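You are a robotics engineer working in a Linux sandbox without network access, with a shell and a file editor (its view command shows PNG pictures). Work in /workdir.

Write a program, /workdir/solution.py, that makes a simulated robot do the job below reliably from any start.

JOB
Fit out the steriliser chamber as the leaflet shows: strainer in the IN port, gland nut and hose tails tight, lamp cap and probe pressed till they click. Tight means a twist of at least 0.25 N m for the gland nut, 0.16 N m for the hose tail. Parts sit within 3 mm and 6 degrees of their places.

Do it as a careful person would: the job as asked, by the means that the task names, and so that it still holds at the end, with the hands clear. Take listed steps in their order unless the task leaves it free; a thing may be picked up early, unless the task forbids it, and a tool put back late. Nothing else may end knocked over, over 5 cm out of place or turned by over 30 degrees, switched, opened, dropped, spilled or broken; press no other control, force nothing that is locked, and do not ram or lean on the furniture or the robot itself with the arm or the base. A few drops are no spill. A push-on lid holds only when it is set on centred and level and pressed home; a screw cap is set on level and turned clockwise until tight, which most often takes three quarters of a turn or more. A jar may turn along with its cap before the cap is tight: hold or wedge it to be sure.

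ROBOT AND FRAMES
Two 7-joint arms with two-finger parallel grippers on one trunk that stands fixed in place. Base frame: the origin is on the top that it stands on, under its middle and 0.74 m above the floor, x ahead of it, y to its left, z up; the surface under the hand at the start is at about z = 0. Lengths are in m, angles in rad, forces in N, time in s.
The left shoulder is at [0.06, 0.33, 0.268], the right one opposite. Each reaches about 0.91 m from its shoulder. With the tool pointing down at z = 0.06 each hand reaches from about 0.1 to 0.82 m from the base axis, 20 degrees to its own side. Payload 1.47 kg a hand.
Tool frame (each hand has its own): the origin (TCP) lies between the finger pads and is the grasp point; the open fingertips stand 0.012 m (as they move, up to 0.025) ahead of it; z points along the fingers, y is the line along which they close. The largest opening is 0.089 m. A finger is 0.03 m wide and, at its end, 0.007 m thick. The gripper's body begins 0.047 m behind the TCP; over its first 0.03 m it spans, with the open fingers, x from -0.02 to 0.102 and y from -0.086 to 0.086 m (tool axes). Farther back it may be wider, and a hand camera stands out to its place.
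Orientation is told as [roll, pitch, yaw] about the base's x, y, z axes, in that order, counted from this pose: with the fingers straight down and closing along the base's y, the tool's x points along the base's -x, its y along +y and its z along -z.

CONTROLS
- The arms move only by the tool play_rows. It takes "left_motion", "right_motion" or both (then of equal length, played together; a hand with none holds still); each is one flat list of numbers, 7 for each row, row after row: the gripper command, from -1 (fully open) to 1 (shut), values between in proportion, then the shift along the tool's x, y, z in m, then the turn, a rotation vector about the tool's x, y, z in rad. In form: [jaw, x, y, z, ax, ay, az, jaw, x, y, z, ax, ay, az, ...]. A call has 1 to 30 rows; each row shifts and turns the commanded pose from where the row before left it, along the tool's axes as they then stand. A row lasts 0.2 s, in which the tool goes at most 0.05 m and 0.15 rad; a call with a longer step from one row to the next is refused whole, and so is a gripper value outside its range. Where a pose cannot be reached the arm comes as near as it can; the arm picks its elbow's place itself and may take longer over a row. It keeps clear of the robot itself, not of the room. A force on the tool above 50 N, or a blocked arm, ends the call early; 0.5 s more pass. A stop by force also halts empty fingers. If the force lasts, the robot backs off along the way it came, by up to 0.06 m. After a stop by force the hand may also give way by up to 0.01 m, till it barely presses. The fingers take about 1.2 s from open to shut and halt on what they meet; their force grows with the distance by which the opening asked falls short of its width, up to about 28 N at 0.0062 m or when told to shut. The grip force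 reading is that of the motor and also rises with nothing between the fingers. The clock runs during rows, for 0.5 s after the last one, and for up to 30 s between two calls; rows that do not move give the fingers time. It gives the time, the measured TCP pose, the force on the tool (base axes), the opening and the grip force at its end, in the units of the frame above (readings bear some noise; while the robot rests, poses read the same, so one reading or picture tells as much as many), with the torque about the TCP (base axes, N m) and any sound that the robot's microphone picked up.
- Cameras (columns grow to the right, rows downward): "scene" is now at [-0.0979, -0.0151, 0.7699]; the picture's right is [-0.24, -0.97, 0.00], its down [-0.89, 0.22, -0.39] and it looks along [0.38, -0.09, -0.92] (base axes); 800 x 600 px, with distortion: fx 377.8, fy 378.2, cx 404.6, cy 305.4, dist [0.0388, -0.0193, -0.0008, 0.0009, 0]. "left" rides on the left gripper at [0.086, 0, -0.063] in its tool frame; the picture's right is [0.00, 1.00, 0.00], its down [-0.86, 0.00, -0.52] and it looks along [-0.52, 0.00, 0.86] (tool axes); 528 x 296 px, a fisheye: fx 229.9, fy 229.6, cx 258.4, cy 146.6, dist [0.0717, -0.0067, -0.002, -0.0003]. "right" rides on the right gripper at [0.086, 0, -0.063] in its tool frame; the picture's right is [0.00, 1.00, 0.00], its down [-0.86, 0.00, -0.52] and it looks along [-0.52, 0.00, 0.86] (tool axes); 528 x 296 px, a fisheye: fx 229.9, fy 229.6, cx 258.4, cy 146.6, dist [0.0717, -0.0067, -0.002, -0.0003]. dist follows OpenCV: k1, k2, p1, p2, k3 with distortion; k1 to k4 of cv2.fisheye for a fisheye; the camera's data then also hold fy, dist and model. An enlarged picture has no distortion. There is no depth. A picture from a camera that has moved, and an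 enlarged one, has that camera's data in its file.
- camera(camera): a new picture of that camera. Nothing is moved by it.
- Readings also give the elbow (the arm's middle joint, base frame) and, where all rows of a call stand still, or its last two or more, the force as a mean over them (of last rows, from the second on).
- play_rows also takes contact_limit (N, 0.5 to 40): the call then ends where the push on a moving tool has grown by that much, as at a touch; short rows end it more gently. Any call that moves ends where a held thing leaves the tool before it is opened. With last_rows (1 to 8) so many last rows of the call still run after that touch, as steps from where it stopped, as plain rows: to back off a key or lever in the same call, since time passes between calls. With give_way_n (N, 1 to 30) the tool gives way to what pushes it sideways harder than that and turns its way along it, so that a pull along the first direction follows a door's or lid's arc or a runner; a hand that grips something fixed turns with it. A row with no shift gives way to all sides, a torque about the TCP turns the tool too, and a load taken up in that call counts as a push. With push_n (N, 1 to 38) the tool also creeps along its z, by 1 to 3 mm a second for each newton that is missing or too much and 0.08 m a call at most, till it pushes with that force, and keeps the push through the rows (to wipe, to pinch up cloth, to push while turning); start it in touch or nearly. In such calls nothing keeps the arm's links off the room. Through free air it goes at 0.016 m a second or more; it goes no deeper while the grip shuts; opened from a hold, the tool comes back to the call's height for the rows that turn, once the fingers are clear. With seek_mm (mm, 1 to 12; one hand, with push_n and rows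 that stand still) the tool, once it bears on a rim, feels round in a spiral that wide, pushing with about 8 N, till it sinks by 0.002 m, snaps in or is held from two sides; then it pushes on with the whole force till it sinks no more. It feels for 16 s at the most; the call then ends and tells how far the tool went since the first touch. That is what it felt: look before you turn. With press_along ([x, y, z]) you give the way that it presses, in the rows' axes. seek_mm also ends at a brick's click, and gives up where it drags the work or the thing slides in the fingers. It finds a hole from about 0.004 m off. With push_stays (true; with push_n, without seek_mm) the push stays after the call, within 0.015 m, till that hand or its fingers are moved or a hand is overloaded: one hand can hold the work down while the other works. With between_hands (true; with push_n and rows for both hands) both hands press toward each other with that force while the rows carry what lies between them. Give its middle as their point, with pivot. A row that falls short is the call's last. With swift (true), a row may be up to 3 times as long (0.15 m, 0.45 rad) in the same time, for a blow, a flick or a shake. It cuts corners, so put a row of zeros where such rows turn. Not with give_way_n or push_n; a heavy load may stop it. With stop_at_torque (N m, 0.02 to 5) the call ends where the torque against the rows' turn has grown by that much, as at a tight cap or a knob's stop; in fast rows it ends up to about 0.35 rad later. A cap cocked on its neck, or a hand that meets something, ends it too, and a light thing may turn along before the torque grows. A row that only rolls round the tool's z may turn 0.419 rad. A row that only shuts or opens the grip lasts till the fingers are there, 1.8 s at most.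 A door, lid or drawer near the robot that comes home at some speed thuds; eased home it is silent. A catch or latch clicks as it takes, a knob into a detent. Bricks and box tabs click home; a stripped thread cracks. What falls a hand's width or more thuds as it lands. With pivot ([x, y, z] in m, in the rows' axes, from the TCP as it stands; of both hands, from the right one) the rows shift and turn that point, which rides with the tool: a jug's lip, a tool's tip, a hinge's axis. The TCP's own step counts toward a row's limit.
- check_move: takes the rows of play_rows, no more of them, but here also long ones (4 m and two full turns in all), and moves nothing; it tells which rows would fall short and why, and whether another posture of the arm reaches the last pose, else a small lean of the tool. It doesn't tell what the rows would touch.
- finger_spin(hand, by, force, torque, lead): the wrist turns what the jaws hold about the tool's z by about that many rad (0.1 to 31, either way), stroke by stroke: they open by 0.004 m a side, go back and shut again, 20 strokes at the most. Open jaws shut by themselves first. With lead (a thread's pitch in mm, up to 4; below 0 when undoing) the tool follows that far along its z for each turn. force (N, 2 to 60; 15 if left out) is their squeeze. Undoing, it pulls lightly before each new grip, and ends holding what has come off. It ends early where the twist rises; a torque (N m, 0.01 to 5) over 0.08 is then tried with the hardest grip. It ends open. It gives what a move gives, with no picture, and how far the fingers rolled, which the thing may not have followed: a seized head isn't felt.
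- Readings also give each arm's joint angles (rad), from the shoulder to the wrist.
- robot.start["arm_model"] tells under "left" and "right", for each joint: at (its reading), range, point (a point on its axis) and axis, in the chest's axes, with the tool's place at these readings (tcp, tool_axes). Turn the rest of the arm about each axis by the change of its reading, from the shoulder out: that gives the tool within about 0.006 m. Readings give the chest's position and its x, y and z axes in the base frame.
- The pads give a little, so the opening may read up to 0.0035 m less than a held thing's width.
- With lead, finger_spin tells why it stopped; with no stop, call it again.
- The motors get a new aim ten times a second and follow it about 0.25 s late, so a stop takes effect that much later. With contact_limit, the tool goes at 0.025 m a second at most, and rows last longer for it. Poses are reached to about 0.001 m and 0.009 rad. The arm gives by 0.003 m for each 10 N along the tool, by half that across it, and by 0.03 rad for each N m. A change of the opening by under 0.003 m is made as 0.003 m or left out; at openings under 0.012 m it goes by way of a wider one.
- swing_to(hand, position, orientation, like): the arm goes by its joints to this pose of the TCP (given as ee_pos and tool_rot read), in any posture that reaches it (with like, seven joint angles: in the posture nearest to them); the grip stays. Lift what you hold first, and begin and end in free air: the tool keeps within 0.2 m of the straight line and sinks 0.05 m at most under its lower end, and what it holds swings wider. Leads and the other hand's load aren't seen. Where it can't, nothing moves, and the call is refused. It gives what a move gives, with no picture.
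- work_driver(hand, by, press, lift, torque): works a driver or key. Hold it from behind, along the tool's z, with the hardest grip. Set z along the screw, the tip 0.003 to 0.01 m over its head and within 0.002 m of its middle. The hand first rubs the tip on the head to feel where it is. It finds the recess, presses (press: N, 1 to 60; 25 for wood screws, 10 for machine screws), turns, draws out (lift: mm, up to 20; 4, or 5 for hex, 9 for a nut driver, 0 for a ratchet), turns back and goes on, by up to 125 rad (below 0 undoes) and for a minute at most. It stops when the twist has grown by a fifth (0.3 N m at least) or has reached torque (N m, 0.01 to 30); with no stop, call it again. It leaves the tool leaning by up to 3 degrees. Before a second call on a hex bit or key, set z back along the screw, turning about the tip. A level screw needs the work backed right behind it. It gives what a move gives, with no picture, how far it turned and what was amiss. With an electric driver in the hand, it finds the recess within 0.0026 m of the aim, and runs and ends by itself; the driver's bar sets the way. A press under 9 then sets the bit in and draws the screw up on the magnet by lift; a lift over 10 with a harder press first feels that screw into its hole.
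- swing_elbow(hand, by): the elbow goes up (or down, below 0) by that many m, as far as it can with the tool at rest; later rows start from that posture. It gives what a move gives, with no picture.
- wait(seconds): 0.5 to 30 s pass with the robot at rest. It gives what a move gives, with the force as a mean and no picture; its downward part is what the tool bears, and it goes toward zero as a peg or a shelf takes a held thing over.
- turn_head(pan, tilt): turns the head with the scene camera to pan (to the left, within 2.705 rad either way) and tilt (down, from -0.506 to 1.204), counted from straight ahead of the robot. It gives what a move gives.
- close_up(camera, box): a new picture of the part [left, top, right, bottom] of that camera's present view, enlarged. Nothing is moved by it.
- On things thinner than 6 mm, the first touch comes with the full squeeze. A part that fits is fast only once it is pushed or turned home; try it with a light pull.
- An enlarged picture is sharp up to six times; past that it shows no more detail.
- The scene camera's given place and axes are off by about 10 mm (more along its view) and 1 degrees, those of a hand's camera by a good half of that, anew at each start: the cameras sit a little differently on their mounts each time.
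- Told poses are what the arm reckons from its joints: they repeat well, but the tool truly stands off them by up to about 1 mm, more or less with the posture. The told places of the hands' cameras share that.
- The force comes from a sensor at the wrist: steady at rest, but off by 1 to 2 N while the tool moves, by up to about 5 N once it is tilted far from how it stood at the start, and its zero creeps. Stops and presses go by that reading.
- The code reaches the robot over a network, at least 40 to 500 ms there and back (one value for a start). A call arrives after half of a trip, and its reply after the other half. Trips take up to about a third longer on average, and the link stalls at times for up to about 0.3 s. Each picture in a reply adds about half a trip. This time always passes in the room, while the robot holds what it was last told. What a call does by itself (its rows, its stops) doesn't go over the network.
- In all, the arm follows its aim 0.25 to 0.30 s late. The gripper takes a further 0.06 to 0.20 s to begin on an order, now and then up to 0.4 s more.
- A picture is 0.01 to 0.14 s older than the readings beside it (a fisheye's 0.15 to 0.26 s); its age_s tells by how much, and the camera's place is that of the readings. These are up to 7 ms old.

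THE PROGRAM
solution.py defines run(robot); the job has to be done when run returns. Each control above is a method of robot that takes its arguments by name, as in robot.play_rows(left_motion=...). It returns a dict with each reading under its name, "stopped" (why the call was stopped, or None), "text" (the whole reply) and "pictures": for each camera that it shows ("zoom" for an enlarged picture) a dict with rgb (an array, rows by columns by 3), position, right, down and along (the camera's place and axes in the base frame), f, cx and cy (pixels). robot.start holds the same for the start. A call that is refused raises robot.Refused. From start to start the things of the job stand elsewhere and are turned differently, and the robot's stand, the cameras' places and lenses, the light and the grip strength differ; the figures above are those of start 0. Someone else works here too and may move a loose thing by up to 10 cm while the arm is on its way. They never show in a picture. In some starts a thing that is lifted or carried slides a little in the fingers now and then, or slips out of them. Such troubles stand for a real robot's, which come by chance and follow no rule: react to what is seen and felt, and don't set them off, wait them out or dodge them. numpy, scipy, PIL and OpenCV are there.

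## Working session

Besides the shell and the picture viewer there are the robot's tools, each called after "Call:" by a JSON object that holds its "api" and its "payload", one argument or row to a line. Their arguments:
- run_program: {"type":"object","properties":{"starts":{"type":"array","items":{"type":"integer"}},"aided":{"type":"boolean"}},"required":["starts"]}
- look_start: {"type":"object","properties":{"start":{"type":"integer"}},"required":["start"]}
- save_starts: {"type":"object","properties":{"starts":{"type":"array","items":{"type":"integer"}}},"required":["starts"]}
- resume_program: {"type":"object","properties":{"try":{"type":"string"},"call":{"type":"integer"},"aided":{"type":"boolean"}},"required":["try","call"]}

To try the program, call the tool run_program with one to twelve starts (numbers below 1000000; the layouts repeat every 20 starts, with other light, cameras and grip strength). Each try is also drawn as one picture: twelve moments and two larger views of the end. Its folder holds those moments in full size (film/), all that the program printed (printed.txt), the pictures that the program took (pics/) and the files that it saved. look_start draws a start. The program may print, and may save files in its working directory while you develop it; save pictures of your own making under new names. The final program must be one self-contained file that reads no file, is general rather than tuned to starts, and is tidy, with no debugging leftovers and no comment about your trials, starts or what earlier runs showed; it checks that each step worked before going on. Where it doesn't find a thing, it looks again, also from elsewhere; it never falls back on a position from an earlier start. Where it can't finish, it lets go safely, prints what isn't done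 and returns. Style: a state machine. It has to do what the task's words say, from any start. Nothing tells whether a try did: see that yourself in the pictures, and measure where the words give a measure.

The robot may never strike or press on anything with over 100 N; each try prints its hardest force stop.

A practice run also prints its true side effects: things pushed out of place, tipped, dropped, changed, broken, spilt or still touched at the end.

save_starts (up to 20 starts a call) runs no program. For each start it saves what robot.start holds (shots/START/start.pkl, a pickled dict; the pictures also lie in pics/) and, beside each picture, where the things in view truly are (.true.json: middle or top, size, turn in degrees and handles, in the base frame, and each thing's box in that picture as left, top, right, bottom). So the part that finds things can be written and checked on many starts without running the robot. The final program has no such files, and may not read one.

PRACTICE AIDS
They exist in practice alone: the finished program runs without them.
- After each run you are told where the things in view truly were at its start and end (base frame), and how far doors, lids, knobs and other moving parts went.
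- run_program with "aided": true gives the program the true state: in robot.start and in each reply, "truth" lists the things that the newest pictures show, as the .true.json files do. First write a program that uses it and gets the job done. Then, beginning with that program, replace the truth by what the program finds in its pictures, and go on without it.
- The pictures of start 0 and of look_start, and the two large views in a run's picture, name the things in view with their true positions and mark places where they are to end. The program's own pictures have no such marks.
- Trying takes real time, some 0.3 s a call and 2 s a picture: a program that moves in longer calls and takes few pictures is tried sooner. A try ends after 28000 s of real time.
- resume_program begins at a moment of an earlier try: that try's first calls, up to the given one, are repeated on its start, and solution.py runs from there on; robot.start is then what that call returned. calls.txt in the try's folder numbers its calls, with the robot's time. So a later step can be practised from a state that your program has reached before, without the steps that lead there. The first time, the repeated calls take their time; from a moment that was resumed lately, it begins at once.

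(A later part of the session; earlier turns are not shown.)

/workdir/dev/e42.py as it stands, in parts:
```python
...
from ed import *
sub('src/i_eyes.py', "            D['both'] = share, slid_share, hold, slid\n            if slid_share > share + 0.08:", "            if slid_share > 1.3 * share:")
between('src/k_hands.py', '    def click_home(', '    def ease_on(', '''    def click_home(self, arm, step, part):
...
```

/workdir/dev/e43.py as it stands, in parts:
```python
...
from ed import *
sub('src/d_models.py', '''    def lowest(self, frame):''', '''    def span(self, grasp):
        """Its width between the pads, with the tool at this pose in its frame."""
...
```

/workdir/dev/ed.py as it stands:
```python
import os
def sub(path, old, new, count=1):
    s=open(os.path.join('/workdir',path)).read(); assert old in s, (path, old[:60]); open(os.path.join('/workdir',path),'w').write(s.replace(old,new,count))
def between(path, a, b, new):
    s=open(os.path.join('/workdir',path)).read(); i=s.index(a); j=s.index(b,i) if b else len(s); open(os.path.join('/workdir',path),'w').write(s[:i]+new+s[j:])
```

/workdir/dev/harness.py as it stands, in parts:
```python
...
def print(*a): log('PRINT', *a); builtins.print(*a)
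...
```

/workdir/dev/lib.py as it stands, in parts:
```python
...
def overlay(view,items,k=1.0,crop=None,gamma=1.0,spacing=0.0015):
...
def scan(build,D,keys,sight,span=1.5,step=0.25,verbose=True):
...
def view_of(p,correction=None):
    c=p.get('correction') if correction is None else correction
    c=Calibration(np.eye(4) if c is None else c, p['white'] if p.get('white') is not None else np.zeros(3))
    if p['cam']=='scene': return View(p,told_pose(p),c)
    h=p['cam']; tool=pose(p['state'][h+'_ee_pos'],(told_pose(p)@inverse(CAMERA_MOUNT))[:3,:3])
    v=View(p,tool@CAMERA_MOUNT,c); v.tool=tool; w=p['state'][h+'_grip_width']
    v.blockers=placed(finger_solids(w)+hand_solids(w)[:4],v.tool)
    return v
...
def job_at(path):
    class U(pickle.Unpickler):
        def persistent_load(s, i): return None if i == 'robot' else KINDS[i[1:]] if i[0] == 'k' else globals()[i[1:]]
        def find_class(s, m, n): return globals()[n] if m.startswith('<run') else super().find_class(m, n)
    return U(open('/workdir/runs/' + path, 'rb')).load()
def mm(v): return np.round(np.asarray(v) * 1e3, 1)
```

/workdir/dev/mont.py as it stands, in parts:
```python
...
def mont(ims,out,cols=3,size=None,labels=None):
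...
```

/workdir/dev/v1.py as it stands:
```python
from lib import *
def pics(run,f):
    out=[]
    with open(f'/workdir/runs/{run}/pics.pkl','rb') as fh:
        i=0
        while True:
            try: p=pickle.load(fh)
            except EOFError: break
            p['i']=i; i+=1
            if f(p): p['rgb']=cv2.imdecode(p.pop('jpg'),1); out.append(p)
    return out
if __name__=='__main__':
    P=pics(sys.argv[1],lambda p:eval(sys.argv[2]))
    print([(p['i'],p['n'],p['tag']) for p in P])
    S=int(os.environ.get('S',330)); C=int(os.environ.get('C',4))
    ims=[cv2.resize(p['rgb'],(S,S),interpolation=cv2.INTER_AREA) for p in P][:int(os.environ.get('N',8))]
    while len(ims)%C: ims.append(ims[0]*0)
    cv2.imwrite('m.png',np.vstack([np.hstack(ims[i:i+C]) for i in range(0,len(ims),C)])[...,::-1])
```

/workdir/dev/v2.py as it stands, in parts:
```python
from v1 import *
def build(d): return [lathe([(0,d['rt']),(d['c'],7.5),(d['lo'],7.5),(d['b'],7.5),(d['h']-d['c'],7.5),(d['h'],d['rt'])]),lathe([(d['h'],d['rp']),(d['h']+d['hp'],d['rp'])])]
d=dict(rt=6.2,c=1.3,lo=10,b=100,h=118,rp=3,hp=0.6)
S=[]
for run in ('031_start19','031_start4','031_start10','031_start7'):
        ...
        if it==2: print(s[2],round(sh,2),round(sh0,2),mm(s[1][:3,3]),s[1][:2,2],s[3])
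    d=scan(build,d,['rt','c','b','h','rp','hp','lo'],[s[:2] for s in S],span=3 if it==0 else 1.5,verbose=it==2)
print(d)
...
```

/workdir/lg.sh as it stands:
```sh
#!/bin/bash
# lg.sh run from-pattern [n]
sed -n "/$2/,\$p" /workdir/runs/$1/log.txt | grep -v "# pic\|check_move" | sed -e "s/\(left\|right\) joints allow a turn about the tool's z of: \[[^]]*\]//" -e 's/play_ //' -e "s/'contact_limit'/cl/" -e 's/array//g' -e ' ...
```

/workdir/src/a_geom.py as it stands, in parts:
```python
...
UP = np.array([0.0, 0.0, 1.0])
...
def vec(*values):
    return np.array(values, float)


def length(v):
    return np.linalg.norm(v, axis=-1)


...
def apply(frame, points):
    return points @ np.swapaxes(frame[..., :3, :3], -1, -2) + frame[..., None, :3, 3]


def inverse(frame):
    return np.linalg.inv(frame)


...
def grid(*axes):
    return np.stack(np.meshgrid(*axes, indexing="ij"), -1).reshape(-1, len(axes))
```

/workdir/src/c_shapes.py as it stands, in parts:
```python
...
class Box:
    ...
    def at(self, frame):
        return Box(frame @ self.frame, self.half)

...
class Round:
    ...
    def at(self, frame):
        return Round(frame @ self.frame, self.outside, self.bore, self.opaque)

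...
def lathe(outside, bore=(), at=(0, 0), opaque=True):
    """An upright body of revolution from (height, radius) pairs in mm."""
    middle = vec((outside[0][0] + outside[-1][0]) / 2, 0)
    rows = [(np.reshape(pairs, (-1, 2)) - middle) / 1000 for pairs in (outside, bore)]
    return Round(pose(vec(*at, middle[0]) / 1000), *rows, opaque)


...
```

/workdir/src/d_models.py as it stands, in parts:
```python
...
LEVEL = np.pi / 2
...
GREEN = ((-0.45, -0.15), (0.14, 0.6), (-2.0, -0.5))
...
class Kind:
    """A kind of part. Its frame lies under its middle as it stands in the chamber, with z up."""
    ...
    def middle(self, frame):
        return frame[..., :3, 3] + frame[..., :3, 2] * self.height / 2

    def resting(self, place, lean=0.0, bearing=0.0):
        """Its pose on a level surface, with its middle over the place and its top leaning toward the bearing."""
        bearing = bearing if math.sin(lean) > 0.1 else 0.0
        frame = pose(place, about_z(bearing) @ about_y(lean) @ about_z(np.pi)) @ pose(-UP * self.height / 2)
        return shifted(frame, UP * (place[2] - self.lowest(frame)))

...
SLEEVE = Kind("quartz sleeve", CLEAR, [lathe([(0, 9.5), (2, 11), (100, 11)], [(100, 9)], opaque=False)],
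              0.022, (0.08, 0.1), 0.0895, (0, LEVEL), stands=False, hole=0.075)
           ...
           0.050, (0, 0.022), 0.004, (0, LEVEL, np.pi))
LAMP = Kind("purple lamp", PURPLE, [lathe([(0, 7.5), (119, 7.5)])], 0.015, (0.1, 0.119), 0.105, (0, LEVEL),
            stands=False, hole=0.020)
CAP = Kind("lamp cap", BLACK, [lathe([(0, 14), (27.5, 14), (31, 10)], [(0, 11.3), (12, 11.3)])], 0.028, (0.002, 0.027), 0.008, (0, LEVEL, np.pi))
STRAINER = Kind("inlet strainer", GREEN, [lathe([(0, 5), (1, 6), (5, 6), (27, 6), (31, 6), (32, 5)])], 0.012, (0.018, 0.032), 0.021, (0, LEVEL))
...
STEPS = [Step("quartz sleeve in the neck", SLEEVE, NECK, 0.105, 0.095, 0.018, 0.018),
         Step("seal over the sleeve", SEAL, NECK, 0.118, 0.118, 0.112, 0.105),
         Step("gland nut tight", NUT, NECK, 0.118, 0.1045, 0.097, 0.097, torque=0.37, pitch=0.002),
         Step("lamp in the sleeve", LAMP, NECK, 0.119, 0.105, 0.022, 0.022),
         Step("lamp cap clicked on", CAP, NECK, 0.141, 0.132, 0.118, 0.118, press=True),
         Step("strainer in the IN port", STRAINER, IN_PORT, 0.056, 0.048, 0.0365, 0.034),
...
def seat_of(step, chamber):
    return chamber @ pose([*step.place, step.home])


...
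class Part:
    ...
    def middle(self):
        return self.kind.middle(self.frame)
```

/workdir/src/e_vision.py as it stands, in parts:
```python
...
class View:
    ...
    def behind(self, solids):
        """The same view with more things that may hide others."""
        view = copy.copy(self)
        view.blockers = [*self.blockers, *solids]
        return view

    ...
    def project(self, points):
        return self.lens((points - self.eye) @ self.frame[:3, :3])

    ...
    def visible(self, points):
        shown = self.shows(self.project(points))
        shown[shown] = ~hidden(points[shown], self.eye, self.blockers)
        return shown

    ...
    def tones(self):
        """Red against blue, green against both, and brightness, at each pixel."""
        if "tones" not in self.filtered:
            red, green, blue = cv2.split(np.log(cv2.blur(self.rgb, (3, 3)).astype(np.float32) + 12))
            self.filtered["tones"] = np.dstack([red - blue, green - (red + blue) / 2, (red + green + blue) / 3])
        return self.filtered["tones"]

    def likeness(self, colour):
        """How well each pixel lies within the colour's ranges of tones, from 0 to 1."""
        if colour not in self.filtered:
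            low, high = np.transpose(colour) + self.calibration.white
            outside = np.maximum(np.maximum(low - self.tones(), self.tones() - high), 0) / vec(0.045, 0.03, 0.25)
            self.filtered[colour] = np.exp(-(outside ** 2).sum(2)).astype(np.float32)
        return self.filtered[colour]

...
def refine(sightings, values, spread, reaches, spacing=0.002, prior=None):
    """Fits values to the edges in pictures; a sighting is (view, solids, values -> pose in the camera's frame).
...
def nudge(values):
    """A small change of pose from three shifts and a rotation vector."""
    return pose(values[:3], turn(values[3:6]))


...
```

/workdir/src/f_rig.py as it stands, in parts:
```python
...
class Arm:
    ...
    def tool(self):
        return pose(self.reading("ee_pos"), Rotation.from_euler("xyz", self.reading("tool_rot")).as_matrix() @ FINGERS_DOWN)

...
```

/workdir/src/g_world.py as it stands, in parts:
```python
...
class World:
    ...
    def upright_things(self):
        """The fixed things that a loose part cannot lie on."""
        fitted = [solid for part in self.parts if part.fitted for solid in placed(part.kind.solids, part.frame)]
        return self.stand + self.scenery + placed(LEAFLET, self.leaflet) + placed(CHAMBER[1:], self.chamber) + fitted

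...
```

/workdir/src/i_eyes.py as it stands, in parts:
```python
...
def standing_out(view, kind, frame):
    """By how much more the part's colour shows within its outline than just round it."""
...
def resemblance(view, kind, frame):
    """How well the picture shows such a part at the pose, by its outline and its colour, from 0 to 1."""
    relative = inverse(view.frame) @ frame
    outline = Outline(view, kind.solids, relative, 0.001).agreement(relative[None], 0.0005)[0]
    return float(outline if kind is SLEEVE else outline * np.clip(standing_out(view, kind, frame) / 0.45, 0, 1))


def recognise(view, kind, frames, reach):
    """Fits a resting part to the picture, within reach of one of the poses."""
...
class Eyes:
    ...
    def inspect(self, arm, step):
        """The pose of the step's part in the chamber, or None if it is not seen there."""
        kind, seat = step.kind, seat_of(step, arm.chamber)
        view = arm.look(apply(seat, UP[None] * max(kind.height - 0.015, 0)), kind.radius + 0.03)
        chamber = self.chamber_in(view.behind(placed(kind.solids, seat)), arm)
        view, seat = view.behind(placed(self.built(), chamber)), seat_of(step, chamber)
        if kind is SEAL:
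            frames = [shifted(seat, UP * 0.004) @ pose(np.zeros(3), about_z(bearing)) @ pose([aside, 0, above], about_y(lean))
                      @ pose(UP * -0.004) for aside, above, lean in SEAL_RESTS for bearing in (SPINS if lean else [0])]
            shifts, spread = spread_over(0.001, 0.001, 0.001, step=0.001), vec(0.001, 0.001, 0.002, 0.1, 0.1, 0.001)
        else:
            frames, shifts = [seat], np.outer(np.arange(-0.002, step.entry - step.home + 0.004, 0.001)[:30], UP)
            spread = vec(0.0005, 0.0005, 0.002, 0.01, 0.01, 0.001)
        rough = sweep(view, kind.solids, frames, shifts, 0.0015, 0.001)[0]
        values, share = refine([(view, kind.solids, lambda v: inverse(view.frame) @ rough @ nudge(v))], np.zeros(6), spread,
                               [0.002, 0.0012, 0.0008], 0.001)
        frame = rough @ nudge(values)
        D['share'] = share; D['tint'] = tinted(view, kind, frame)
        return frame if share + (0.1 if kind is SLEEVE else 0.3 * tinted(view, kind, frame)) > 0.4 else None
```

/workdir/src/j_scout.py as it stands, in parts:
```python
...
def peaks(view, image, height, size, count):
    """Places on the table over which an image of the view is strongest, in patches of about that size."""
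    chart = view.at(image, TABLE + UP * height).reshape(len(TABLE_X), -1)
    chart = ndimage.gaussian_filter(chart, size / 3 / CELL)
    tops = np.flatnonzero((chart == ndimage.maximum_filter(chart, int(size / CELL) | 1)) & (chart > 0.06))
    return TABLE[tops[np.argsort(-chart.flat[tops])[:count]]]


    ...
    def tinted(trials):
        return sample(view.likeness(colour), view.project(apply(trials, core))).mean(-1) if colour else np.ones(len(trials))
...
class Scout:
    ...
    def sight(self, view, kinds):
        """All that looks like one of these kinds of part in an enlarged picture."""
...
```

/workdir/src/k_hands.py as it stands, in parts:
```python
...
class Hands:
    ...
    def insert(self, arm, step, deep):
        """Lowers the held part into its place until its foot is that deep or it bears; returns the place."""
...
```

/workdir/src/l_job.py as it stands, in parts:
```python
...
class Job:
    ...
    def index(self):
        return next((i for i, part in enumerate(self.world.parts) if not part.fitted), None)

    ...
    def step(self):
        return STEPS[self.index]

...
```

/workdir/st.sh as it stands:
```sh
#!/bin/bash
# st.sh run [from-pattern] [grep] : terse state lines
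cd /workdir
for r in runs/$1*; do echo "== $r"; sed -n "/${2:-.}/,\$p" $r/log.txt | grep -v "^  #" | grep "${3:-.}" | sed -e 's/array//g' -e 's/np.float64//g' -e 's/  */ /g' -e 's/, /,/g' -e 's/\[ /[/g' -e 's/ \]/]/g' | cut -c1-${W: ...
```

View /workdir/dev/m.png

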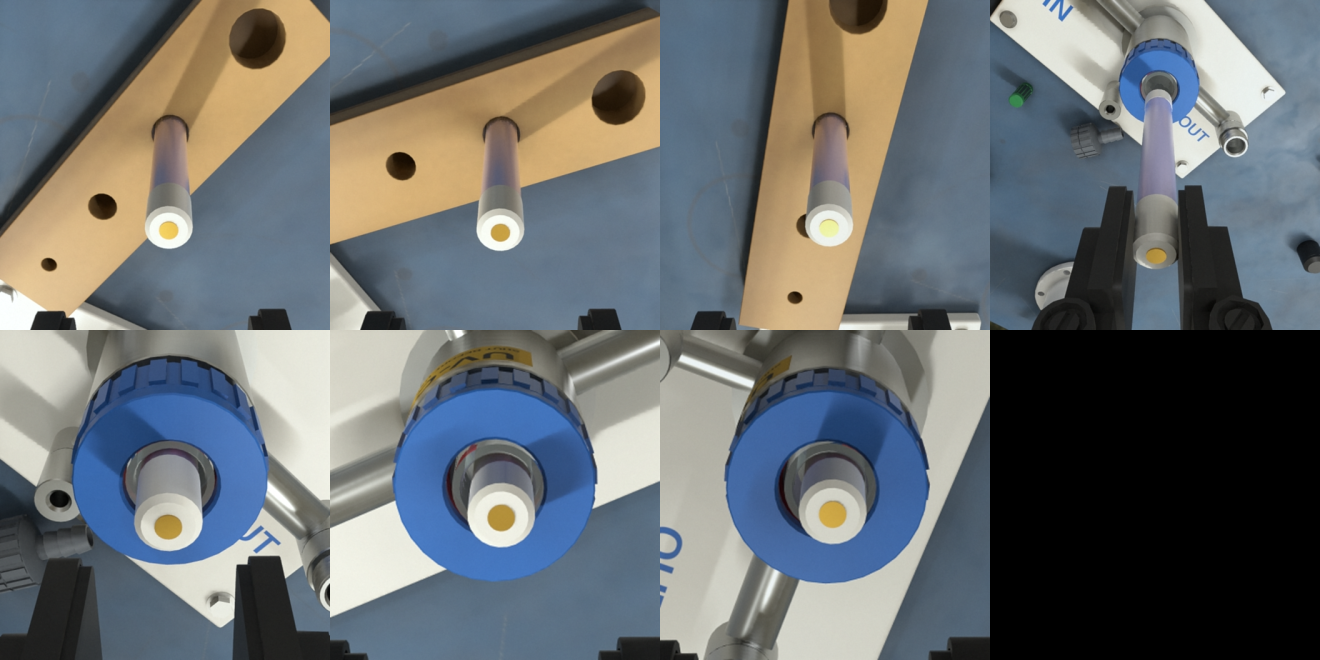

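```bash
cd /workdir/dev && python3 - <<'E'
s=open('v2.py').read()
s=s.replace("""def build(d): return [lathe([(0,d['rt']),(d['c'],7.5),(d['lo'],7.5),(d['b'],7.5),(d['h']-d['c'],7.5),(d['h'],d['rt'])]),lathe([(d['h'],d['rp']),(d['h']+d['hp'],d['rp'])])]""",
"""def build(d):
    c=max(d['c'],.1)
    return [lathe([(0,d['rt']),(c,d['r']),(d['lo'],d['r']),(d['b'],d['r']),(d['h']-c,d['r']),(d['h'],d['rt'])],[(d['h']+d['hp'],d['rp'])])]""")
s=s.replace("hp=0.6)","hp=0.1,r=7.5)").replace("'hp','lo']","'hp','lo','r']").replace("span=3 if it==0 else 1.5","span=3 if it==0 else 1")
open('v2.py','w').write(s)
E
python3 v2.py
```

```text
lamp:approach>locate 0.64 0.56 [332.2  69.2   6. ] [-0.0087 -0.0067] [0.006, 0.125]
lamp:approach>locate 0.6 0.54 [331.3  69.1   6.1] [-0.0018 -0.0056] [0.006, 0.125]
lamp:approach>locate 0.61 0.56 [332.   68.5   6. ] [-0.0074  0.0011] [0.006, 0.125]
lamp:line_up>measure 0.43 0.38 [ 369.7 -170.9  133.3] [-0.0037 -0.0026] [0.134, 0.252]
lamp:inspect_round>inspect 0.78 0.61 [ 371.3 -169.2   22.1] [0.0019 0.0027] [0.022, 0.141]
lamp:inspect_round>inspect 0.84 0.78 [ 371.3 -168.5   22.1] [-0.0004 -0.0036] [0.022, 0.141]
lamp:inspect_round>inspect 0.74 0.66 [ 371.4 -169.    22. ] [ 0.0014 -0.0001] [0.022, 0.141]
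lamp:approach>locate 0.68 0.6 [360.5 159.5   6. ] [ 0.0069 -0.0007] [0.006, 0.125]
lamp:line_up>measure 0.47 0.42 [ 368.5 -120.3  132.8] [0.0082 0.002 ] [0.133, 0.251]
lamp:inspect_round>inspect 0.77 0.62 [ 371.2 -119.5   22. ] [ 0.0007 -0.0013] [0.022, 0.141]
lamp:approach>locate 0.65 0.56 [333.6 390.4   6. ] [-0.0087  0.0037] [0.006, 0.125]
lamp:line_up>measure 0.44 0.42 [368.7  80.1 132.9] [0.0065 0.0106] [0.133, 0.252]
lamp:inspect_round>inspect 0.72 0.56 [371.1  78.8  22.1] [-0.      0.0036] [0.022, 0.141]
lamp:approach>locate 0.71 0.59 [190.8 176.2   6. ] [-0.0005 -0.0047] [0.006, 0.125]
lamp:line_up>measure 0.54 0.58 [316.9 -70.9 132.8] [-0.0328  0.0072] [0.133, 0.252]
lamp:line_up>measure 0.49 0.6 [319.1 -69.7 133.3] [-0.0295  0.0068] [0.133, 0.252]
lamp:inspect_round>inspect 0.79 0.68 [320.9 -69.9  22.1] [-0.     0.001] [0.022, 0.141]
rt 3.1 -> 3.1 contrast 1.054
c 1.43 -> 1.52 contrast 1.043
b 97.99 -> 98.0 contrast 1.008
h 118.32 -> 118.37 contrast 1.076
rp 3.09 -> 3.09 contrast 1.056
hp 0.23 -> 0.17 contrast 1.016
lo 6.0 -> 5.0 contrast 1.001
r 7.47 -> 7.48 contrast 1.564
{'rt': 3.1, 'c': 1.52, 'lo': 5.0, 'b': 98.0, 'h': 118.37, 'rp': 3.09, 'hp': 0.17, 'r': 7.48}
```

```bash
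cd /workdir && python3 - <<'E'
import sys; sys.path.insert(0,'dev')
from ed import *
sub('src/d_models.py','''[lathe([(0, 7.5), (119, 7.5)])], 0.015, (0.1, 0.119), 0.105, (0, LEVEL),
            stands=False, hole=0.020)''','''[lathe([(0, 6.3), (1.3, 7.5), (98, 7.5), (117, 7.5), (118.4, 6.2)], [(118.4, 3.1)])],
            0.015, (0.1, 0.118), 0.105, (0, LEVEL), stands=False, hole=0.020)''')
sub('src/i_eyes.py','''    """How well the picture shows such a part at the pose, by its outline and its colour, from 0 to 1."""''','''    """How well the picture shows such a part at the pose, from 0 to 1, by its outline and, unless it is of glass, its colour."""''')
sub('src/i_eyes.py',"outline if kind is SLEEVE else","outline if kind in (SLEEVE, LAMP) else")
sub('src/i_eyes.py',"""            frames, shifts = [seat], np.outer(np.arange(-0.002, step.entry - step.home + 0.004, 0.001)[:30], UP)
""","""            aside = vec(0, -0.0012, 0.0012)
            frames, shifts = [seat], grid(aside, aside, np.arange(-0.002, step.entry - step.home + 0.004, 0.001)[:30])
""")
sub('src/i_eyes.py',"(0.1 if kind is SLEEVE else","(0.1 if kind in (SLEEVE, LAMP) else")
E
cat dev/s8.py; W=190 ./st.sh 031_start7 "STATE choose strainer" "PLAN\|LOCATE\|MEASURE\|INSPECT\|PRINT\|ASSIGN" | head -20; ./lg.sh 031_start7 "STATE take strainer" 22 230
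```

```text
from lib import *
from types import SimpleNamespace as NS
for r in sys.argv[1:]:
  n=0
  for p in pickle.load(open(f'MI_{r}.pkl','rb')):
    if 'inspect' not in p['tag']: continue
    n+=1
    if n>12: break
    v=view_of(p)
    parts=[Part(KINDS[q[0]],q[1],q[2]) for q in p['parts']]
    idx=next(i for i,q in enumerate(parts) if not q.fitted)
    eyes=Eyes(NS(parts=parts),None); arm=NS(chamber=p['chamber'],look=lambda *a:v)
    out=[]
    for j in (idx,idx+1):
        if j>8: continue
        st=STEPS[j]
        if j>idx:
            if st.place!=STEPS[idx].place: continue
            parts[idx].fitted=True
        f=eyes.inspect(arm,st)
        t=min([t for t in p['truth'] if t['name']==st.kind.name] or [None],key=lambda t:t and length(vec(*t['centre'])-seat_of(st,p['chamber'])[:3,3]))
        out.append(f"{st.kind.name[-6:]} share {D['share']:.2f} tint {D['tint']:.2f} "+(f"dz {1e3*(f[2,3]-st.home):.1f}" if f is not None else 'NONE')+(f" true {1e3*(t['centre'][2]-st.kind.height/2-st.home):.1f}" if t and j==idx else ''))
    print(r[-1],' | NEG '.join(out))
== runs/031_start7
PLAN inlet strainer right tilt 0.0 cost 1.9 fits True take [383.4 78.4 45.9] put [320.3 9.5 82.4]
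LOCATE inlet strainer True 0.62 [383. 78.6 16.] err [-0. -0.4 0.] (0,[0.0,0.032]) [0. 0.]
PRINT INSERT: the right arm's swing fell short: stopped (right hand): the held thing left the tool; the commanded pose is now the measured one
ASSIGN strainer:0.17@349,-3 tail:0.55@270,-258 tail:0.44@162,-160 probe:0.59@339,264
PLAN inlet strainer NONE
PRINT CHOOSE: there is no way to take the inlet strainer
ASSIGN strainer:0.17@349,-3 tail:0.54@270,-258 tail:0.44@162,-160 probe:0.59@339,264
PLAN inlet strainer NONE
PRINT CHOOSE: there is no way to take the inlet strainer
ASSIGN strainer:-- tail:0.55@270,-258 tail:0.44@162,-160 probe:0.59@339,264
PLAN inlet strainer NONE
PRINT CHOOSE: there is no way to take the inlet strainer
ASSIGN strainer:-- tail:0.54@270,-258 tail:0.44@162,-160 probe:0.61@338,264
PLAN inlet strainer NONE
PRINT CHOOSE: there is no way to take the inlet strainer
ASSIGN strainer:-- tail:0.54@270,-258 tail:0.44@162,-160 probe:0.60@339,264
PLAN inlet strainer NONE
PRINT CHOOSE: there is no way to take the inlet strainer
PRINT Not done: strainer in the IN port; hose tail tight on IN; hose tail tight on OUT; probe clicked in
STATE take strainer call 263 time 568.3 real 2922
 # 264 571.5 r (1,[0.0,0.0,0.0],[0.0,0.0,0.0]) p [319.7,-70.7,203.9] [0.002,-0.002,-0.789] F [0.0,-0.1,0.0] T [0.0,-0.01,-0.01] w 0.0318 0.1 
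 # 265 573.5 swing r p [383.4,78.8,120.8] [-0.002,-0.002,-1.049] F [0.1,0.0,0.0] T [0.01,0.01,-0.01] w 0.0318 0.2 
LOCATE inlet strainer True 0.62 [383. 78.6 16. ] err [-0. -0.4 0. ] (0,[0.0,0.032]) [0. 0.]
 # 268 576.7 r (1,[0.4,-0.2,0.0],[0.0,0.0,0.0]) p [383.4,78.4,121.0] [-0.002,0.0,-1.049] F [0.1,-0.2,0.0] T [0.03,0.01,0.0] w 0.0318 0.0 
 # 269 583.1 r (25,[0.0,0.0,75.0],[0.0,0.0,0.0]) {cl: 4.0} p [383.3,78.6,45.9] [-0.002,0.0,-1.049] F [-0.1,-0.4,0.0] T [0.05,-0.02,-0.01] w 0.0318 0.0 
 # 270 584.8 r (1,[0.0,0.0,0.0],[0.0,0.0,0.0]) p [383.2,78.4,45.5] [-0.002,0.0,-1.049] F [0.0,-0.4,-0.1] T [0.05,0.0,-0.01] w 0.0118 19.7 
 # 271 587.1 r (7,[0.0,0.0,-75.0],[0.0,0.0,0.0]) p [382.8,78.6,120.8] [-0.002,0.0,-1.051] F [-0.4,-0.3,-0.8] T [0.04,-0.07,0.0] w 0.0118 19.1 
STATE insert strainer call 271 time 587.1 real 2963
 # 272 589.2 swing r p [326.9,17.2,117.4] [0.005,0.004,-1.514] F [-0.1,-0.2,0.0] T [0.03,-0.02,0.0] w 0.0041 0.1 stopped (right hand): the held thing left the tool; the commanded pose is now the measured one
PRINT INSERT: the right arm's swing fell short: stopped (right hand): the held thing left the tool; the commanded pose is now the measured one
STATE recover strainer call 272 time 589.2 real 2969
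 # 273 590.8 r (1,[0.0,0.0,0.0],[0.0,0.0,0.0]) p [327.1,17.5,117.4] [0.005,0.004,-1.514] F [-0.1,-0.4,0.0] T [0.06,-0.02,0.0] w 0.0118 0.1 
 # 274 594.3 r (13,[0.2,0.3,-60.0],[0.0,0.0,0.0]) {cl: 10} p [327.1,17.5,177.7] [0.005,0.006,-1.514] F [-0.2,0.0,0.0] T [-0.01,-0.04,-0.01] w 0.0118 0.0 
STATE find_parts strainer call 274 time 594.3 real 2978
 # 275 597.3 swing r p [466.0,-356.1,250.7] [0.006,0.004,-2.85] F [0.1,-0.1,-0.1] T [0.0,0.01,-0.01] w 0.0118 0.1 
 # 276 600.3 swing r p [239.6,-641.4,317.8] [0.0,-0.005,2.094] F [0.0,-0.2,-0.1] T [0.03,-0.01,0.0] w 0.0118 0.1 
BOXES (([184.1,158.1]),66) [([ 579.4,-532.1])] leaflet [534.2 -83. ] chamber [320. -70.5]
ASSIGN strainer:0.17@349,-3 tail:0.55@270,-258 tail:0.44@162,-160 probe:0.59@339,264
 # 291 642.0 swing r p [282.4,-229.8,193.9] [0.002,-0.3,2.614] F [-0.3,-0.2,-0.1] T [0.02,-0.05,-0.01] w 0.0118 0.1 
ASSIGN strainer:0.17@349,-3 tail:0.55@270,-258 tail:0.38@162,-161 probe:0.59@339,264
 # 294 648.9 swing r p [349.0,-141.4,193.4] [0.0,-0.298,1.567] F [-0.1,-0.2,0.1] T [0.01,-0.03,-0.01] w 0.0118 0.1 
```

```bash
cd /workdir && grep -B1 "PLAN inlet strainer NONE" runs/031_start7/log.txt | cut -c1-150 | head -3; awk '/STATE find_parts strainer/{f=1} f&&/ASSIGN|STATE/{print}' runs/031_start7/log.txt | cut -c1-50 | head -14; cd dev; S=330 python3 v1.py 031_start7 "p['tag'].startswith('strainer') and 'look_over' in p['tag'] and p['n']<312"
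```

```text
STATE choose strainer call 330 time 733.3 real 3303
PLAN inlet strainer NONE
--
STATE find_parts strainer call 274 time 594.3 real
ASSIGN strainer:0.17@349,-3 tail:0.55@270,-258 tai
ASSIGN strainer:0.17@349,-3 tail:0.55@270,-258 tai
ASSIGN strainer:-- tail:0.55@270,-258 tail:0.38@16
ASSIGN strainer:-- tail:0.55@270,-258 tail:0.38@16
ASSIGN strainer:-- tail:0.55@270,-258 tail:0.38@16
ASSIGN strainer:-- tail:0.60@163,-161 tail:0.55@27
ASSIGN strainer:-- tail:0.60@163,-161 tail:0.55@27
ASSIGN strainer:-- tail:0.60@163,-161 tail:0.55@27
ASSIGN strainer:-- tail:0.60@163,-161 tail:0.55@27
ASSIGN strainer:-- tail:0.60@163,-161 tail:0.55@27
ASSIGN strainer:-- tail:0.60@163,-161 tail:0.55@27
ASSIGN strainer:0.62@347,-4 tail:0.62@163,-162 tai
STATE choose strainer call 330 time 733.3 real 330
[(59, 293, 'strainer:find_parts>find_parts>look_over'), (60, 296, 'strainer:find_parts>find_parts>look_over'), (61, 299, 'strainer:find_parts>find_parts>look_over'), (62, 303, 'strainer:find_parts>find_parts>look_over'), (63, 307, 'strainer:find_parts>find_parts>look_over'), (64, 311, 'strainer:find_parts>find_parts>look_over')]
```

View /workdir/dev/m.png

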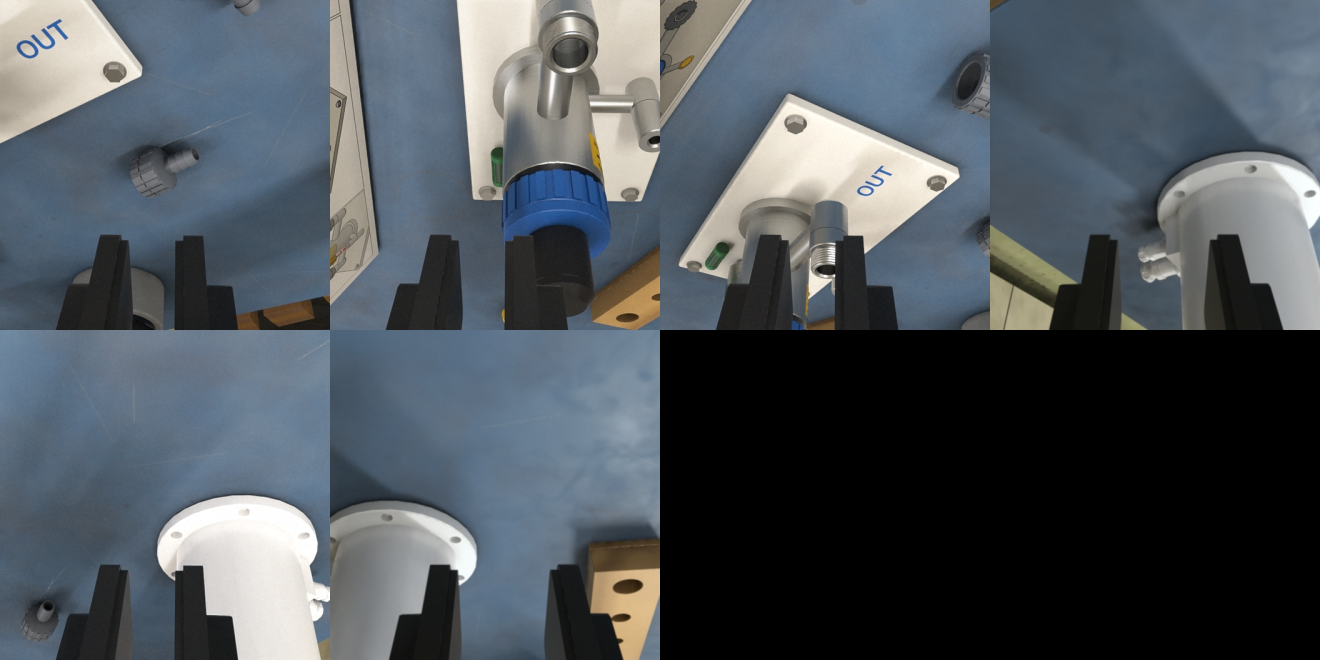

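```bash
cd /workdir/dev && cat > v3.py <<'E'
from v1 import *
job=job_at('031_start7/cp_330_choose.pkl'); w=job.world
ims=[]
for p in pics('031_start7',lambda p:p['tag'].startswith('strainer') and p['n']>275 and p['n']<331):
    v=view_of(p).behind(w.upright_things()); F=STRAINER.resting(vec(.348,-.0035,.009),LEVEL,LEVEL)
    vis=v.visible(apply(F,STRAINER.core)).mean()
    if vis<.1: continue
    s=job.scout.sight(v,[STRAINER]); r=recognise(v,STRAINER,[F],0.004)
    print(p['i'],p['cam'],round(vis,2),[(round(x.score,2),mm(x.middle)) for x in s],'direct',round(r.score,2),round(standing_out(v,STRAINER,r.frame),2),np.median(v.at(v.tones(),apply(r.frame,STRAINER.core)),0)-v.calibration.white,mm(peaks(v,v.likeness(GREEN),.006,.012,4)))
    u=v.project(STRAINER.middle(F)); k=0.03*v.focal[0]/length(STRAINER.middle(F)-v.eye)
    ims.append(overlay(v,[],4,[u[0]-k,u[1]-k,u[0]+k,u[1]+k],.7))
mont(ims,'m.png',len(ims),260)
E
python3 v3.py
```

```text
46 scene 0.72 [] direct 0.0 0.0 [-0.0283  0.057  -0.846 ] []
52 scene 0.72 [] direct 0.16 0.21 [-0.0548  0.1552 -0.9703] [[ 357.  -15.    0.]
 [ 612. -159.    0.]]
53 scene 0.72 [(np.float64(0.17), array([348.6,  -3. ,  15. ]))] direct 0.17 0.2 [-0.0561  0.1482 -0.9374] [[ 357.  -15.    0.]
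 [ 660. -219.    0.]
 [ 612. -159.    0.]]
60 right 0.67 [] direct 0.1 0.07 [-0.0807  0.1078 -1.1187] [[348.   3.   0.]]
61 right 1.0 [] direct 0.1 0.06 [-0.0187  0.2599 -1.1979] [[345.   9.   0.]
 [345.  36.   0.]]
69 left 1.0 [(np.float64(0.62), array([347.5,  -4. ,  15. ]))] direct 0.61 0.43 [-0.1082  0.266  -1.0291] [[348.  -3.   0.]
 [351. -30.   0.]]
```

View /workdir/dev/m.png

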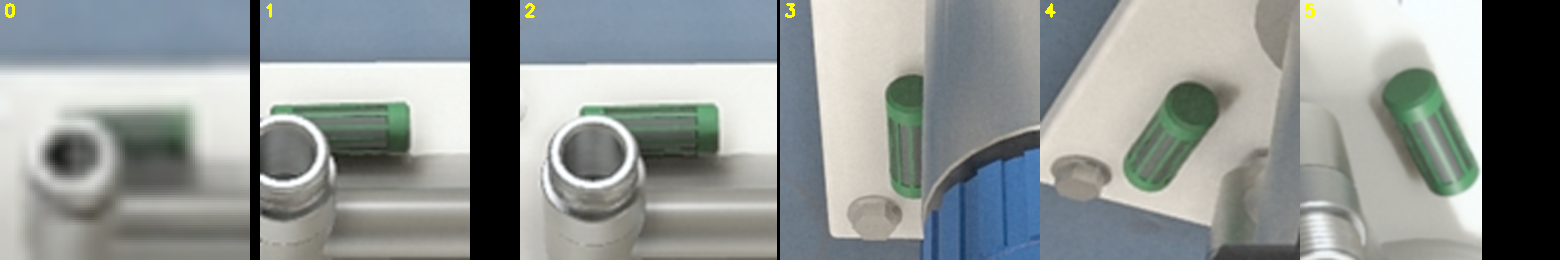

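```bash
cd /workdir/dev && cat > v4.py <<'E'
from v1 import *
ims=[]
for run in ('031_start4','031_start10'):
  for p in pics(run,lambda p:'inspect' in p['tag'] or 'measure' in p['tag'] or 'locate' in p['tag']):
    v=view_of(p); name=p['tag'].split(':')[0]
    kind=[k for n,k in KINDS.items() if n.endswith(name)][0]
    i=next(i for i,q in enumerate(p['parts']) if not q[2])
    if 'measure' in p['tag']: F=v.tool@p['hold']
    elif 'inspect' in p['tag']: F=seat_of(STEPS[i],p['chamber'])
    else: F=p['parts'][i][1]
    if kind.hole: continue
    pts=apply(F,kind.core); pts=pts[v.visible(pts)]
    if len(pts)<10: continue
    t=v.at(v.tones(),pts)-v.calibration.white
    if 'locate' not in p['tag'] or run[-1]=='4': print(run[-2:],name,p['tag'].split('>')[-1],np.percentile(t,[25,50,75],axis=0).T.round(2).tolist(),round(tinted(v,kind,F),2))
    if kind is STRAINER and 'inspect' not in p['tag']:
        u=v.project(STRAINER.middle(F)); k=0.022*v.focal[0]/length(STRAINER.middle(F)-v.eye)
        ims.append(overlay(v,[],4,[u[0]-k,u[1]-k,u[0]+k,u[1]+k],.7))
mont(ims[:5],'m.png',len(ims[:5]),260)
E
python3 v4.py
```

```text
t4 seal locate [[0.95, 0.98, 0.99], [-0.58, -0.57, -0.56], [-0.83, -0.64, -0.62]] 1.0
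t4 seal measure [[0.74, 0.91, 0.98], [-0.59, -0.52, -0.42], [-1.7, -1.24, -1.03]] 0.75
t4 seal inspect [[-0.16, 0.01, 0.94], [-0.54, -0.02, -0.0], [-1.08, -0.86, 0.12]] 0.36
t4 seal inspect [[0.08, 0.96, 1.0], [-0.58, -0.55, -0.05], [-0.84, -0.8, -0.73]] 0.67
t4 nut locate [[-1.23, -1.16, -1.13], [0.02, 0.05, 0.05], [-1.06, -0.8, -0.58]] 0.96
t4 nut locate [[-1.14, -1.09, -1.05], [0.02, 0.04, 0.05], [-0.81, -0.65, -0.52]] 0.98
t4 nut measure [[-1.08, -1.02, -0.95], [-0.02, -0.0, 0.01], [-1.39, -1.29, -1.19]] 0.91
t4 nut inspect [[-1.08, -1.03, -0.98], [-0.01, 0.0, 0.02], [-1.03, -0.79, -0.75]] 0.94
t4 cap locate [[-0.2, -0.18, -0.04], [-0.02, -0.01, -0.01], [-1.67, -1.53, -1.21]] 0.39
t4 cap locate [[-0.22, -0.04, -0.02], [-0.02, -0.01, -0.01], [-1.41, -1.16, -1.07]] 0.64
t4 cap measure [[-0.04, -0.02, 0.0], [-0.02, -0.01, 0.0], [-1.9, -1.64, -1.57]] 0.91
t4 cap inspect [[-0.19, -0.02, -0.01], [-0.04, -0.02, -0.0], [-1.6, -1.48, -1.35]] 0.65
t4 cap inspect [[-0.23, -0.03, -0.01], [-0.05, -0.02, -0.01], [-1.54, -1.34, -1.29]] 0.64
t4 strainer locate [[-0.35, -0.32, -0.29], [0.17, 0.33, 0.54], [-1.47, -1.32, -1.06]] 0.78
t4 strainer measure [[-0.16, -0.1, -0.07], [0.1, 0.2, 0.32], [-1.72, -1.6, -1.41]] 0.38
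t4 strainer inspect [[-0.19, -0.13, -0.0], [0.02, 0.29, 0.4], [-1.53, -1.15, -0.93]] 0.52
t4 tail locate [[-0.19, -0.13, -0.12], [-0.02, -0.02, -0.01], [-1.32, -0.74, -0.48]] 0.6
t4 tail locate [[-0.2, -0.17, -0.11], [-0.02, -0.02, -0.01], [-1.19, -1.03, -0.55]] 0.56
t4 tail measure [[-0.13, -0.11, -0.09], [-0.02, -0.02, -0.01], [-1.71, -1.43, -1.23]] 0.71
t4 tail inspect [[-0.12, -0.11, -0.09], [-0.02, -0.01, -0.01], [-1.43, -1.23, -0.9]] 0.86
t4 tail locate [[-0.19, -0.17, -0.13], [-0.02, -0.02, -0.02], [-0.86, -0.7, -0.64]] 0.7
t4 tail measure [[-0.16, -0.15, -0.14], [-0.02, -0.02, -0.02], [-1.16, -0.93, -0.79]] 0.93
t4 tail inspect [[-0.17, -0.14, -0.13], [-0.02, -0.02, -0.02], [-0.92, -0.83, -0.78]] 0.86
t4 probe locate [[1.25, 1.37, 1.4], [0.46, 0.51, 0.53], [-0.7, -0.64, -0.46]] 0.93
t4 probe measure [[0.76, 0.79, 1.63], [0.36, 0.36, 0.62], [-1.05, -0.3, -0.22]] 0.72
t4 probe inspect [[0.73, 0.86, 1.07], [0.31, 0.4, 0.42], [-0.66, -0.41, -0.2]] 0.77
t4 probe inspect [[-0.04, -0.04, -0.03], [-0.02, -0.01, -0.01], [-1.14, -1.13, -1.11]] 0.0
t4 probe inspect [[0.93, 0.97, 1.12], [0.36, 0.4, 0.41], [-0.68, -0.34, -0.29]] 0.95
10 seal measure [[0.81, 0.9, 0.96], [-0.55, -0.51, -0.45], [-1.96, -1.75, -1.47]] 0.82
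10 seal inspect [[-0.05, 0.4, 0.96], [-0.54, -0.23, -0.01], [-1.45, -0.95, -0.75]] 0.47
10 seal inspect [[-0.05, 0.32, 0.95], [-0.54, -0.17, -0.01], [-1.2, -0.89, -0.71]] 0.42
10 seal inspect [[0.43, 0.97, 1.01], [-0.58, -0.54, -0.23], [-1.15, -1.01, -0.82]] 0.67
10 nut measure [[-1.06, -0.99, -0.85], [-0.04, -0.0, 0.01], [-1.12, -1.02, -0.93]] 0.88
10 nut inspect [[-0.94, -0.91, -0.85], [-0.03, -0.02, -0.02], [-1.08, -0.74, -0.7]] 0.91
10 cap measure [[-0.03, -0.01, 0.02], [-0.01, -0.01, -0.0], [-1.96, -1.57, -1.49]] 0.94
10 cap inspect [[-0.16, 0.0, 0.02], [-0.03, -0.01, -0.0], [-1.34, -1.25, -1.11]] 0.67
10 cap inspect [[-0.18, 0.0, 0.01], [-0.03, -0.01, -0.01], [-1.45, -1.24, -1.18]] 0.69
10 strainer measure [[-0.22, -0.16, -0.1], [0.13, 0.26, 0.36], [-1.87, -1.69, -1.55]] 0.52
10 strainer inspect [[-0.18, -0.11, 0.0], [0.01, 0.24, 0.39], [-1.33, -0.93, -0.72]] 0.49
10 tail measure [[-0.14, -0.12, -0.1], [-0.02, -0.02, -0.01], [-1.79, -1.53, -1.3]] 0.66
10 tail inspect [[-0.14, -0.11, -0.09], [-0.02, -0.01, -0.01], [-1.21, -1.07, -0.72]] 0.88
10 tail measure [[-0.15, -0.14, -0.13], [-0.02, -0.01, -0.01], [-1.32, -1.1, -0.92]] 0.9
10 tail inspect [[-0.14, -0.12, -0.11], [-0.02, -0.01, -0.01], [-0.87, -0.76, -0.71]] 0.97
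10 probe measure [[0.92, 0.96, 1.55], [0.38, 0.39, 0.54], [-1.31, -0.59, -0.29]] 0.63
10 probe inspect [[0.7, 1.08, 1.14], [0.18, 0.42, 0.42], [-0.66, -0.49, -0.35]] 0.71
10 probe inspect [[-0.01, 0.0, 0.01], [-0.02, -0.01, -0.0], [-1.35, -1.33, -1.3]] 0.11
```

View /workdir/dev/m.png

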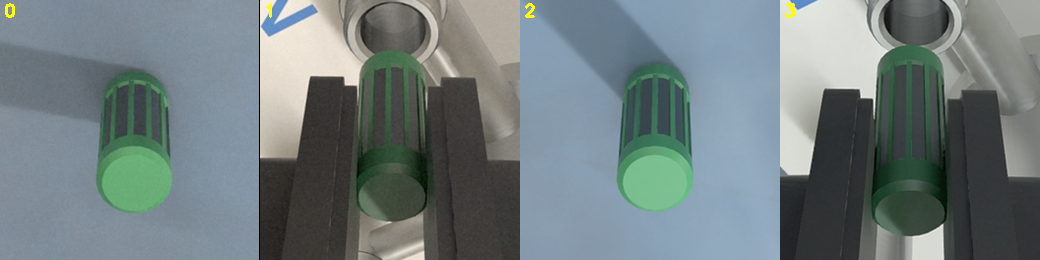

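```bash
cd /workdir/dev && cat > v5.py <<'E'
from v1 import *
def build(d): return [lathe([(0,5),(1,6),(d['lo'],6),(d['b'],6),(31,6),(32,5)])]
d=dict(lo=3.5,b=27)
S=[]
for run in ('031_start4','031_start10'):
  for p in pics(run,lambda p:p['tag'].startswith('strainer') and ('measure' in p['tag'] or 'locate' in p['tag'])):
    v=view_of(p); F=v.tool@p['hold'] if 'measure' in p['tag'] else p['parts'][5][1]
    S.append([v,F])
L=[]
job=job_at('031_start7/cp_330_choose.pkl'); w=job.world
for p in pics('031_start7',lambda p:p['i'] in(52,53,60,61,69)):
    v=view_of(p).behind(w.upright_things()); L.append(v)
    if p['cam']!='scene': S.append([v,STRAINER.resting(vec(.348,-.0035,.009),LEVEL,-LEVEL)])
for it in range(2):
    for s in S:
        v,F=s
        x,sh=refine([(v,build(d),lambda x:inverse(v.frame)@F@nudge(x))],np.zeros(6),vec(.001,.001,.001,.03,.03,.001),[.003,.002,.0012,.0008],.001)
        s[1]=F@nudge(x)
    for s in S: print(scan(build,dict(d),['lo','b'],[s],span=2.5,verbose=False),end=' ')
    d=scan(build,d,['lo','b'],S,span=2.5)
K=Kind('s',((-0.45, -0.03), (0.12, 0.6), (-2.0, -0.5)),build(d),0.012,(0.018,0.032),0.021,(0,LEVEL))
for v in L:
    print([round(recognise(v,K,[K.resting(vec(.348,-.0035,.009),LEVEL,b)],0.004).score,2) for b in (-LEVEL,LEVEL)])
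E
python3 v5.py
```

```text
{'lo': 1.97, 'b': 27.08} {'lo': 1.0, 'b': 26.81} {'lo': 1.0, 'b': 27.07} {'lo': 1.0, 'b': 26.99} {'lo': 1.0, 'b': 29.5} {'lo': 1.17, 'b': 29.5} {'lo': 1.0, 'b': 29.5} lo 3.5 -> 1.0 contrast 1.048
b 27 -> 27.02 contrast 1.015SRC:226: RuntimeWarning: invalid value encountered in scalar divide
Traceback (most recent call last):
  File "/workdir/dev/v5.py", line 19, in <module>
    for s in S: print(scan(build,dict(d),['lo','b'],[s],span=2.5,verbose=False),end=' ')
                      ~~~~^^^^^^^^^^^^^^^^^^^^^^^^^^^^^^^^^^^^^^^^^^^^^^^^^^^^^
  File "/workdir/dev/lib.py", line 34, in scan
    a,b=sharp(view,[S[i] for i in idx],F); tot+=a; n+=b; view.blockers=old
        ~~~~~^^^^^^^^^^^^^^^^^^^^^^^^^^^^
  File "/workdir/dev/lib.py", line 19, in sharp
    ol=Outline(view,solids,inverse(view.frame)@frame,spacing)
  File "SRC", line 622, in __init__
  File "SRC", line 622, in <genexpr>
  File "SRC", line 233, in edges
ValueError: negative dimensions are not allowed
```

```bash
cd /workdir/dev && python3 - <<'E'
s=open('v5.py').read()
s=s[:s.index('for it in range(2):')]+'''
S+=[[v,STRAINER.resting(vec(.348,-.0035,.009),LEVEL,-LEVEL)] for v in L[:2]]
for v,F in S:
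    x,sh=refine([(v,[lathe([(0,5),(1,6),(31,6),(32,5)])],lambda x:inverse(v.frame)@F@nudge(x))],np.zeros(6),vec(.001,.001,.001,.03,.03,.001),[.003,.002,.0012,.0008],.001)
    F=F@nudge(x); e=(inverse(F)@v.frame)[:3,3]; a=math.atan2(e[1],e[0])+np.linspace(-.9,.9,31)
    print(round(sh,2),[int(100*v.at(v.tones(),apply(F,np.c_[.006*np.cos(a),.006*np.sin(a),0*a+h/1e3]))[:,1].mean()) for h in (1,2,3,4,5,6,7,16,25,26,27,28,29,30,31)])
'''
open('v5.py','w').write(s)
E
python3 v5.py
```

```text
0.69 [3, 19, 38, 42, 45, 46, 44, 19, 20, 22, 37, 49, 51, 53, 54]
0.51 [23, 42, 43, 42, 42, 37, 20, 16, 14, 13, 29, 42, 43, 42, 38]
0.88 [19, 41, 45, 47, 47, 45, 37, 21, 22, 24, 42, 53, 54, 55, 53]
0.64 [29, 45, 45, 45, 43, 33, 20, 17, 16, 16, 35, 45, 45, 45, 40]
0.73 [14, 23, 26, 26, 23, 17, 12, 11, 13, 17, 23, 28, 31, 31, 31]
0.65 [17, 28, 36, 39, 37, 32, 26, 20, 26, 31, 36, 40, 42, 42, 41]
0.64 [44, 43, 43, 41, 34, 25, 21, 21, 24, 31, 38, 39, 37, 27, 12]
0.52 [4, 5, 5, 5, 6, 6, 6, 18, 17, 22, 33, 38, 39, 38, 29]
0.47 [3, 4, 5, 5, 5, 5, 6, 17, 17, 22, 33, 38, 40, 39, 30]
```

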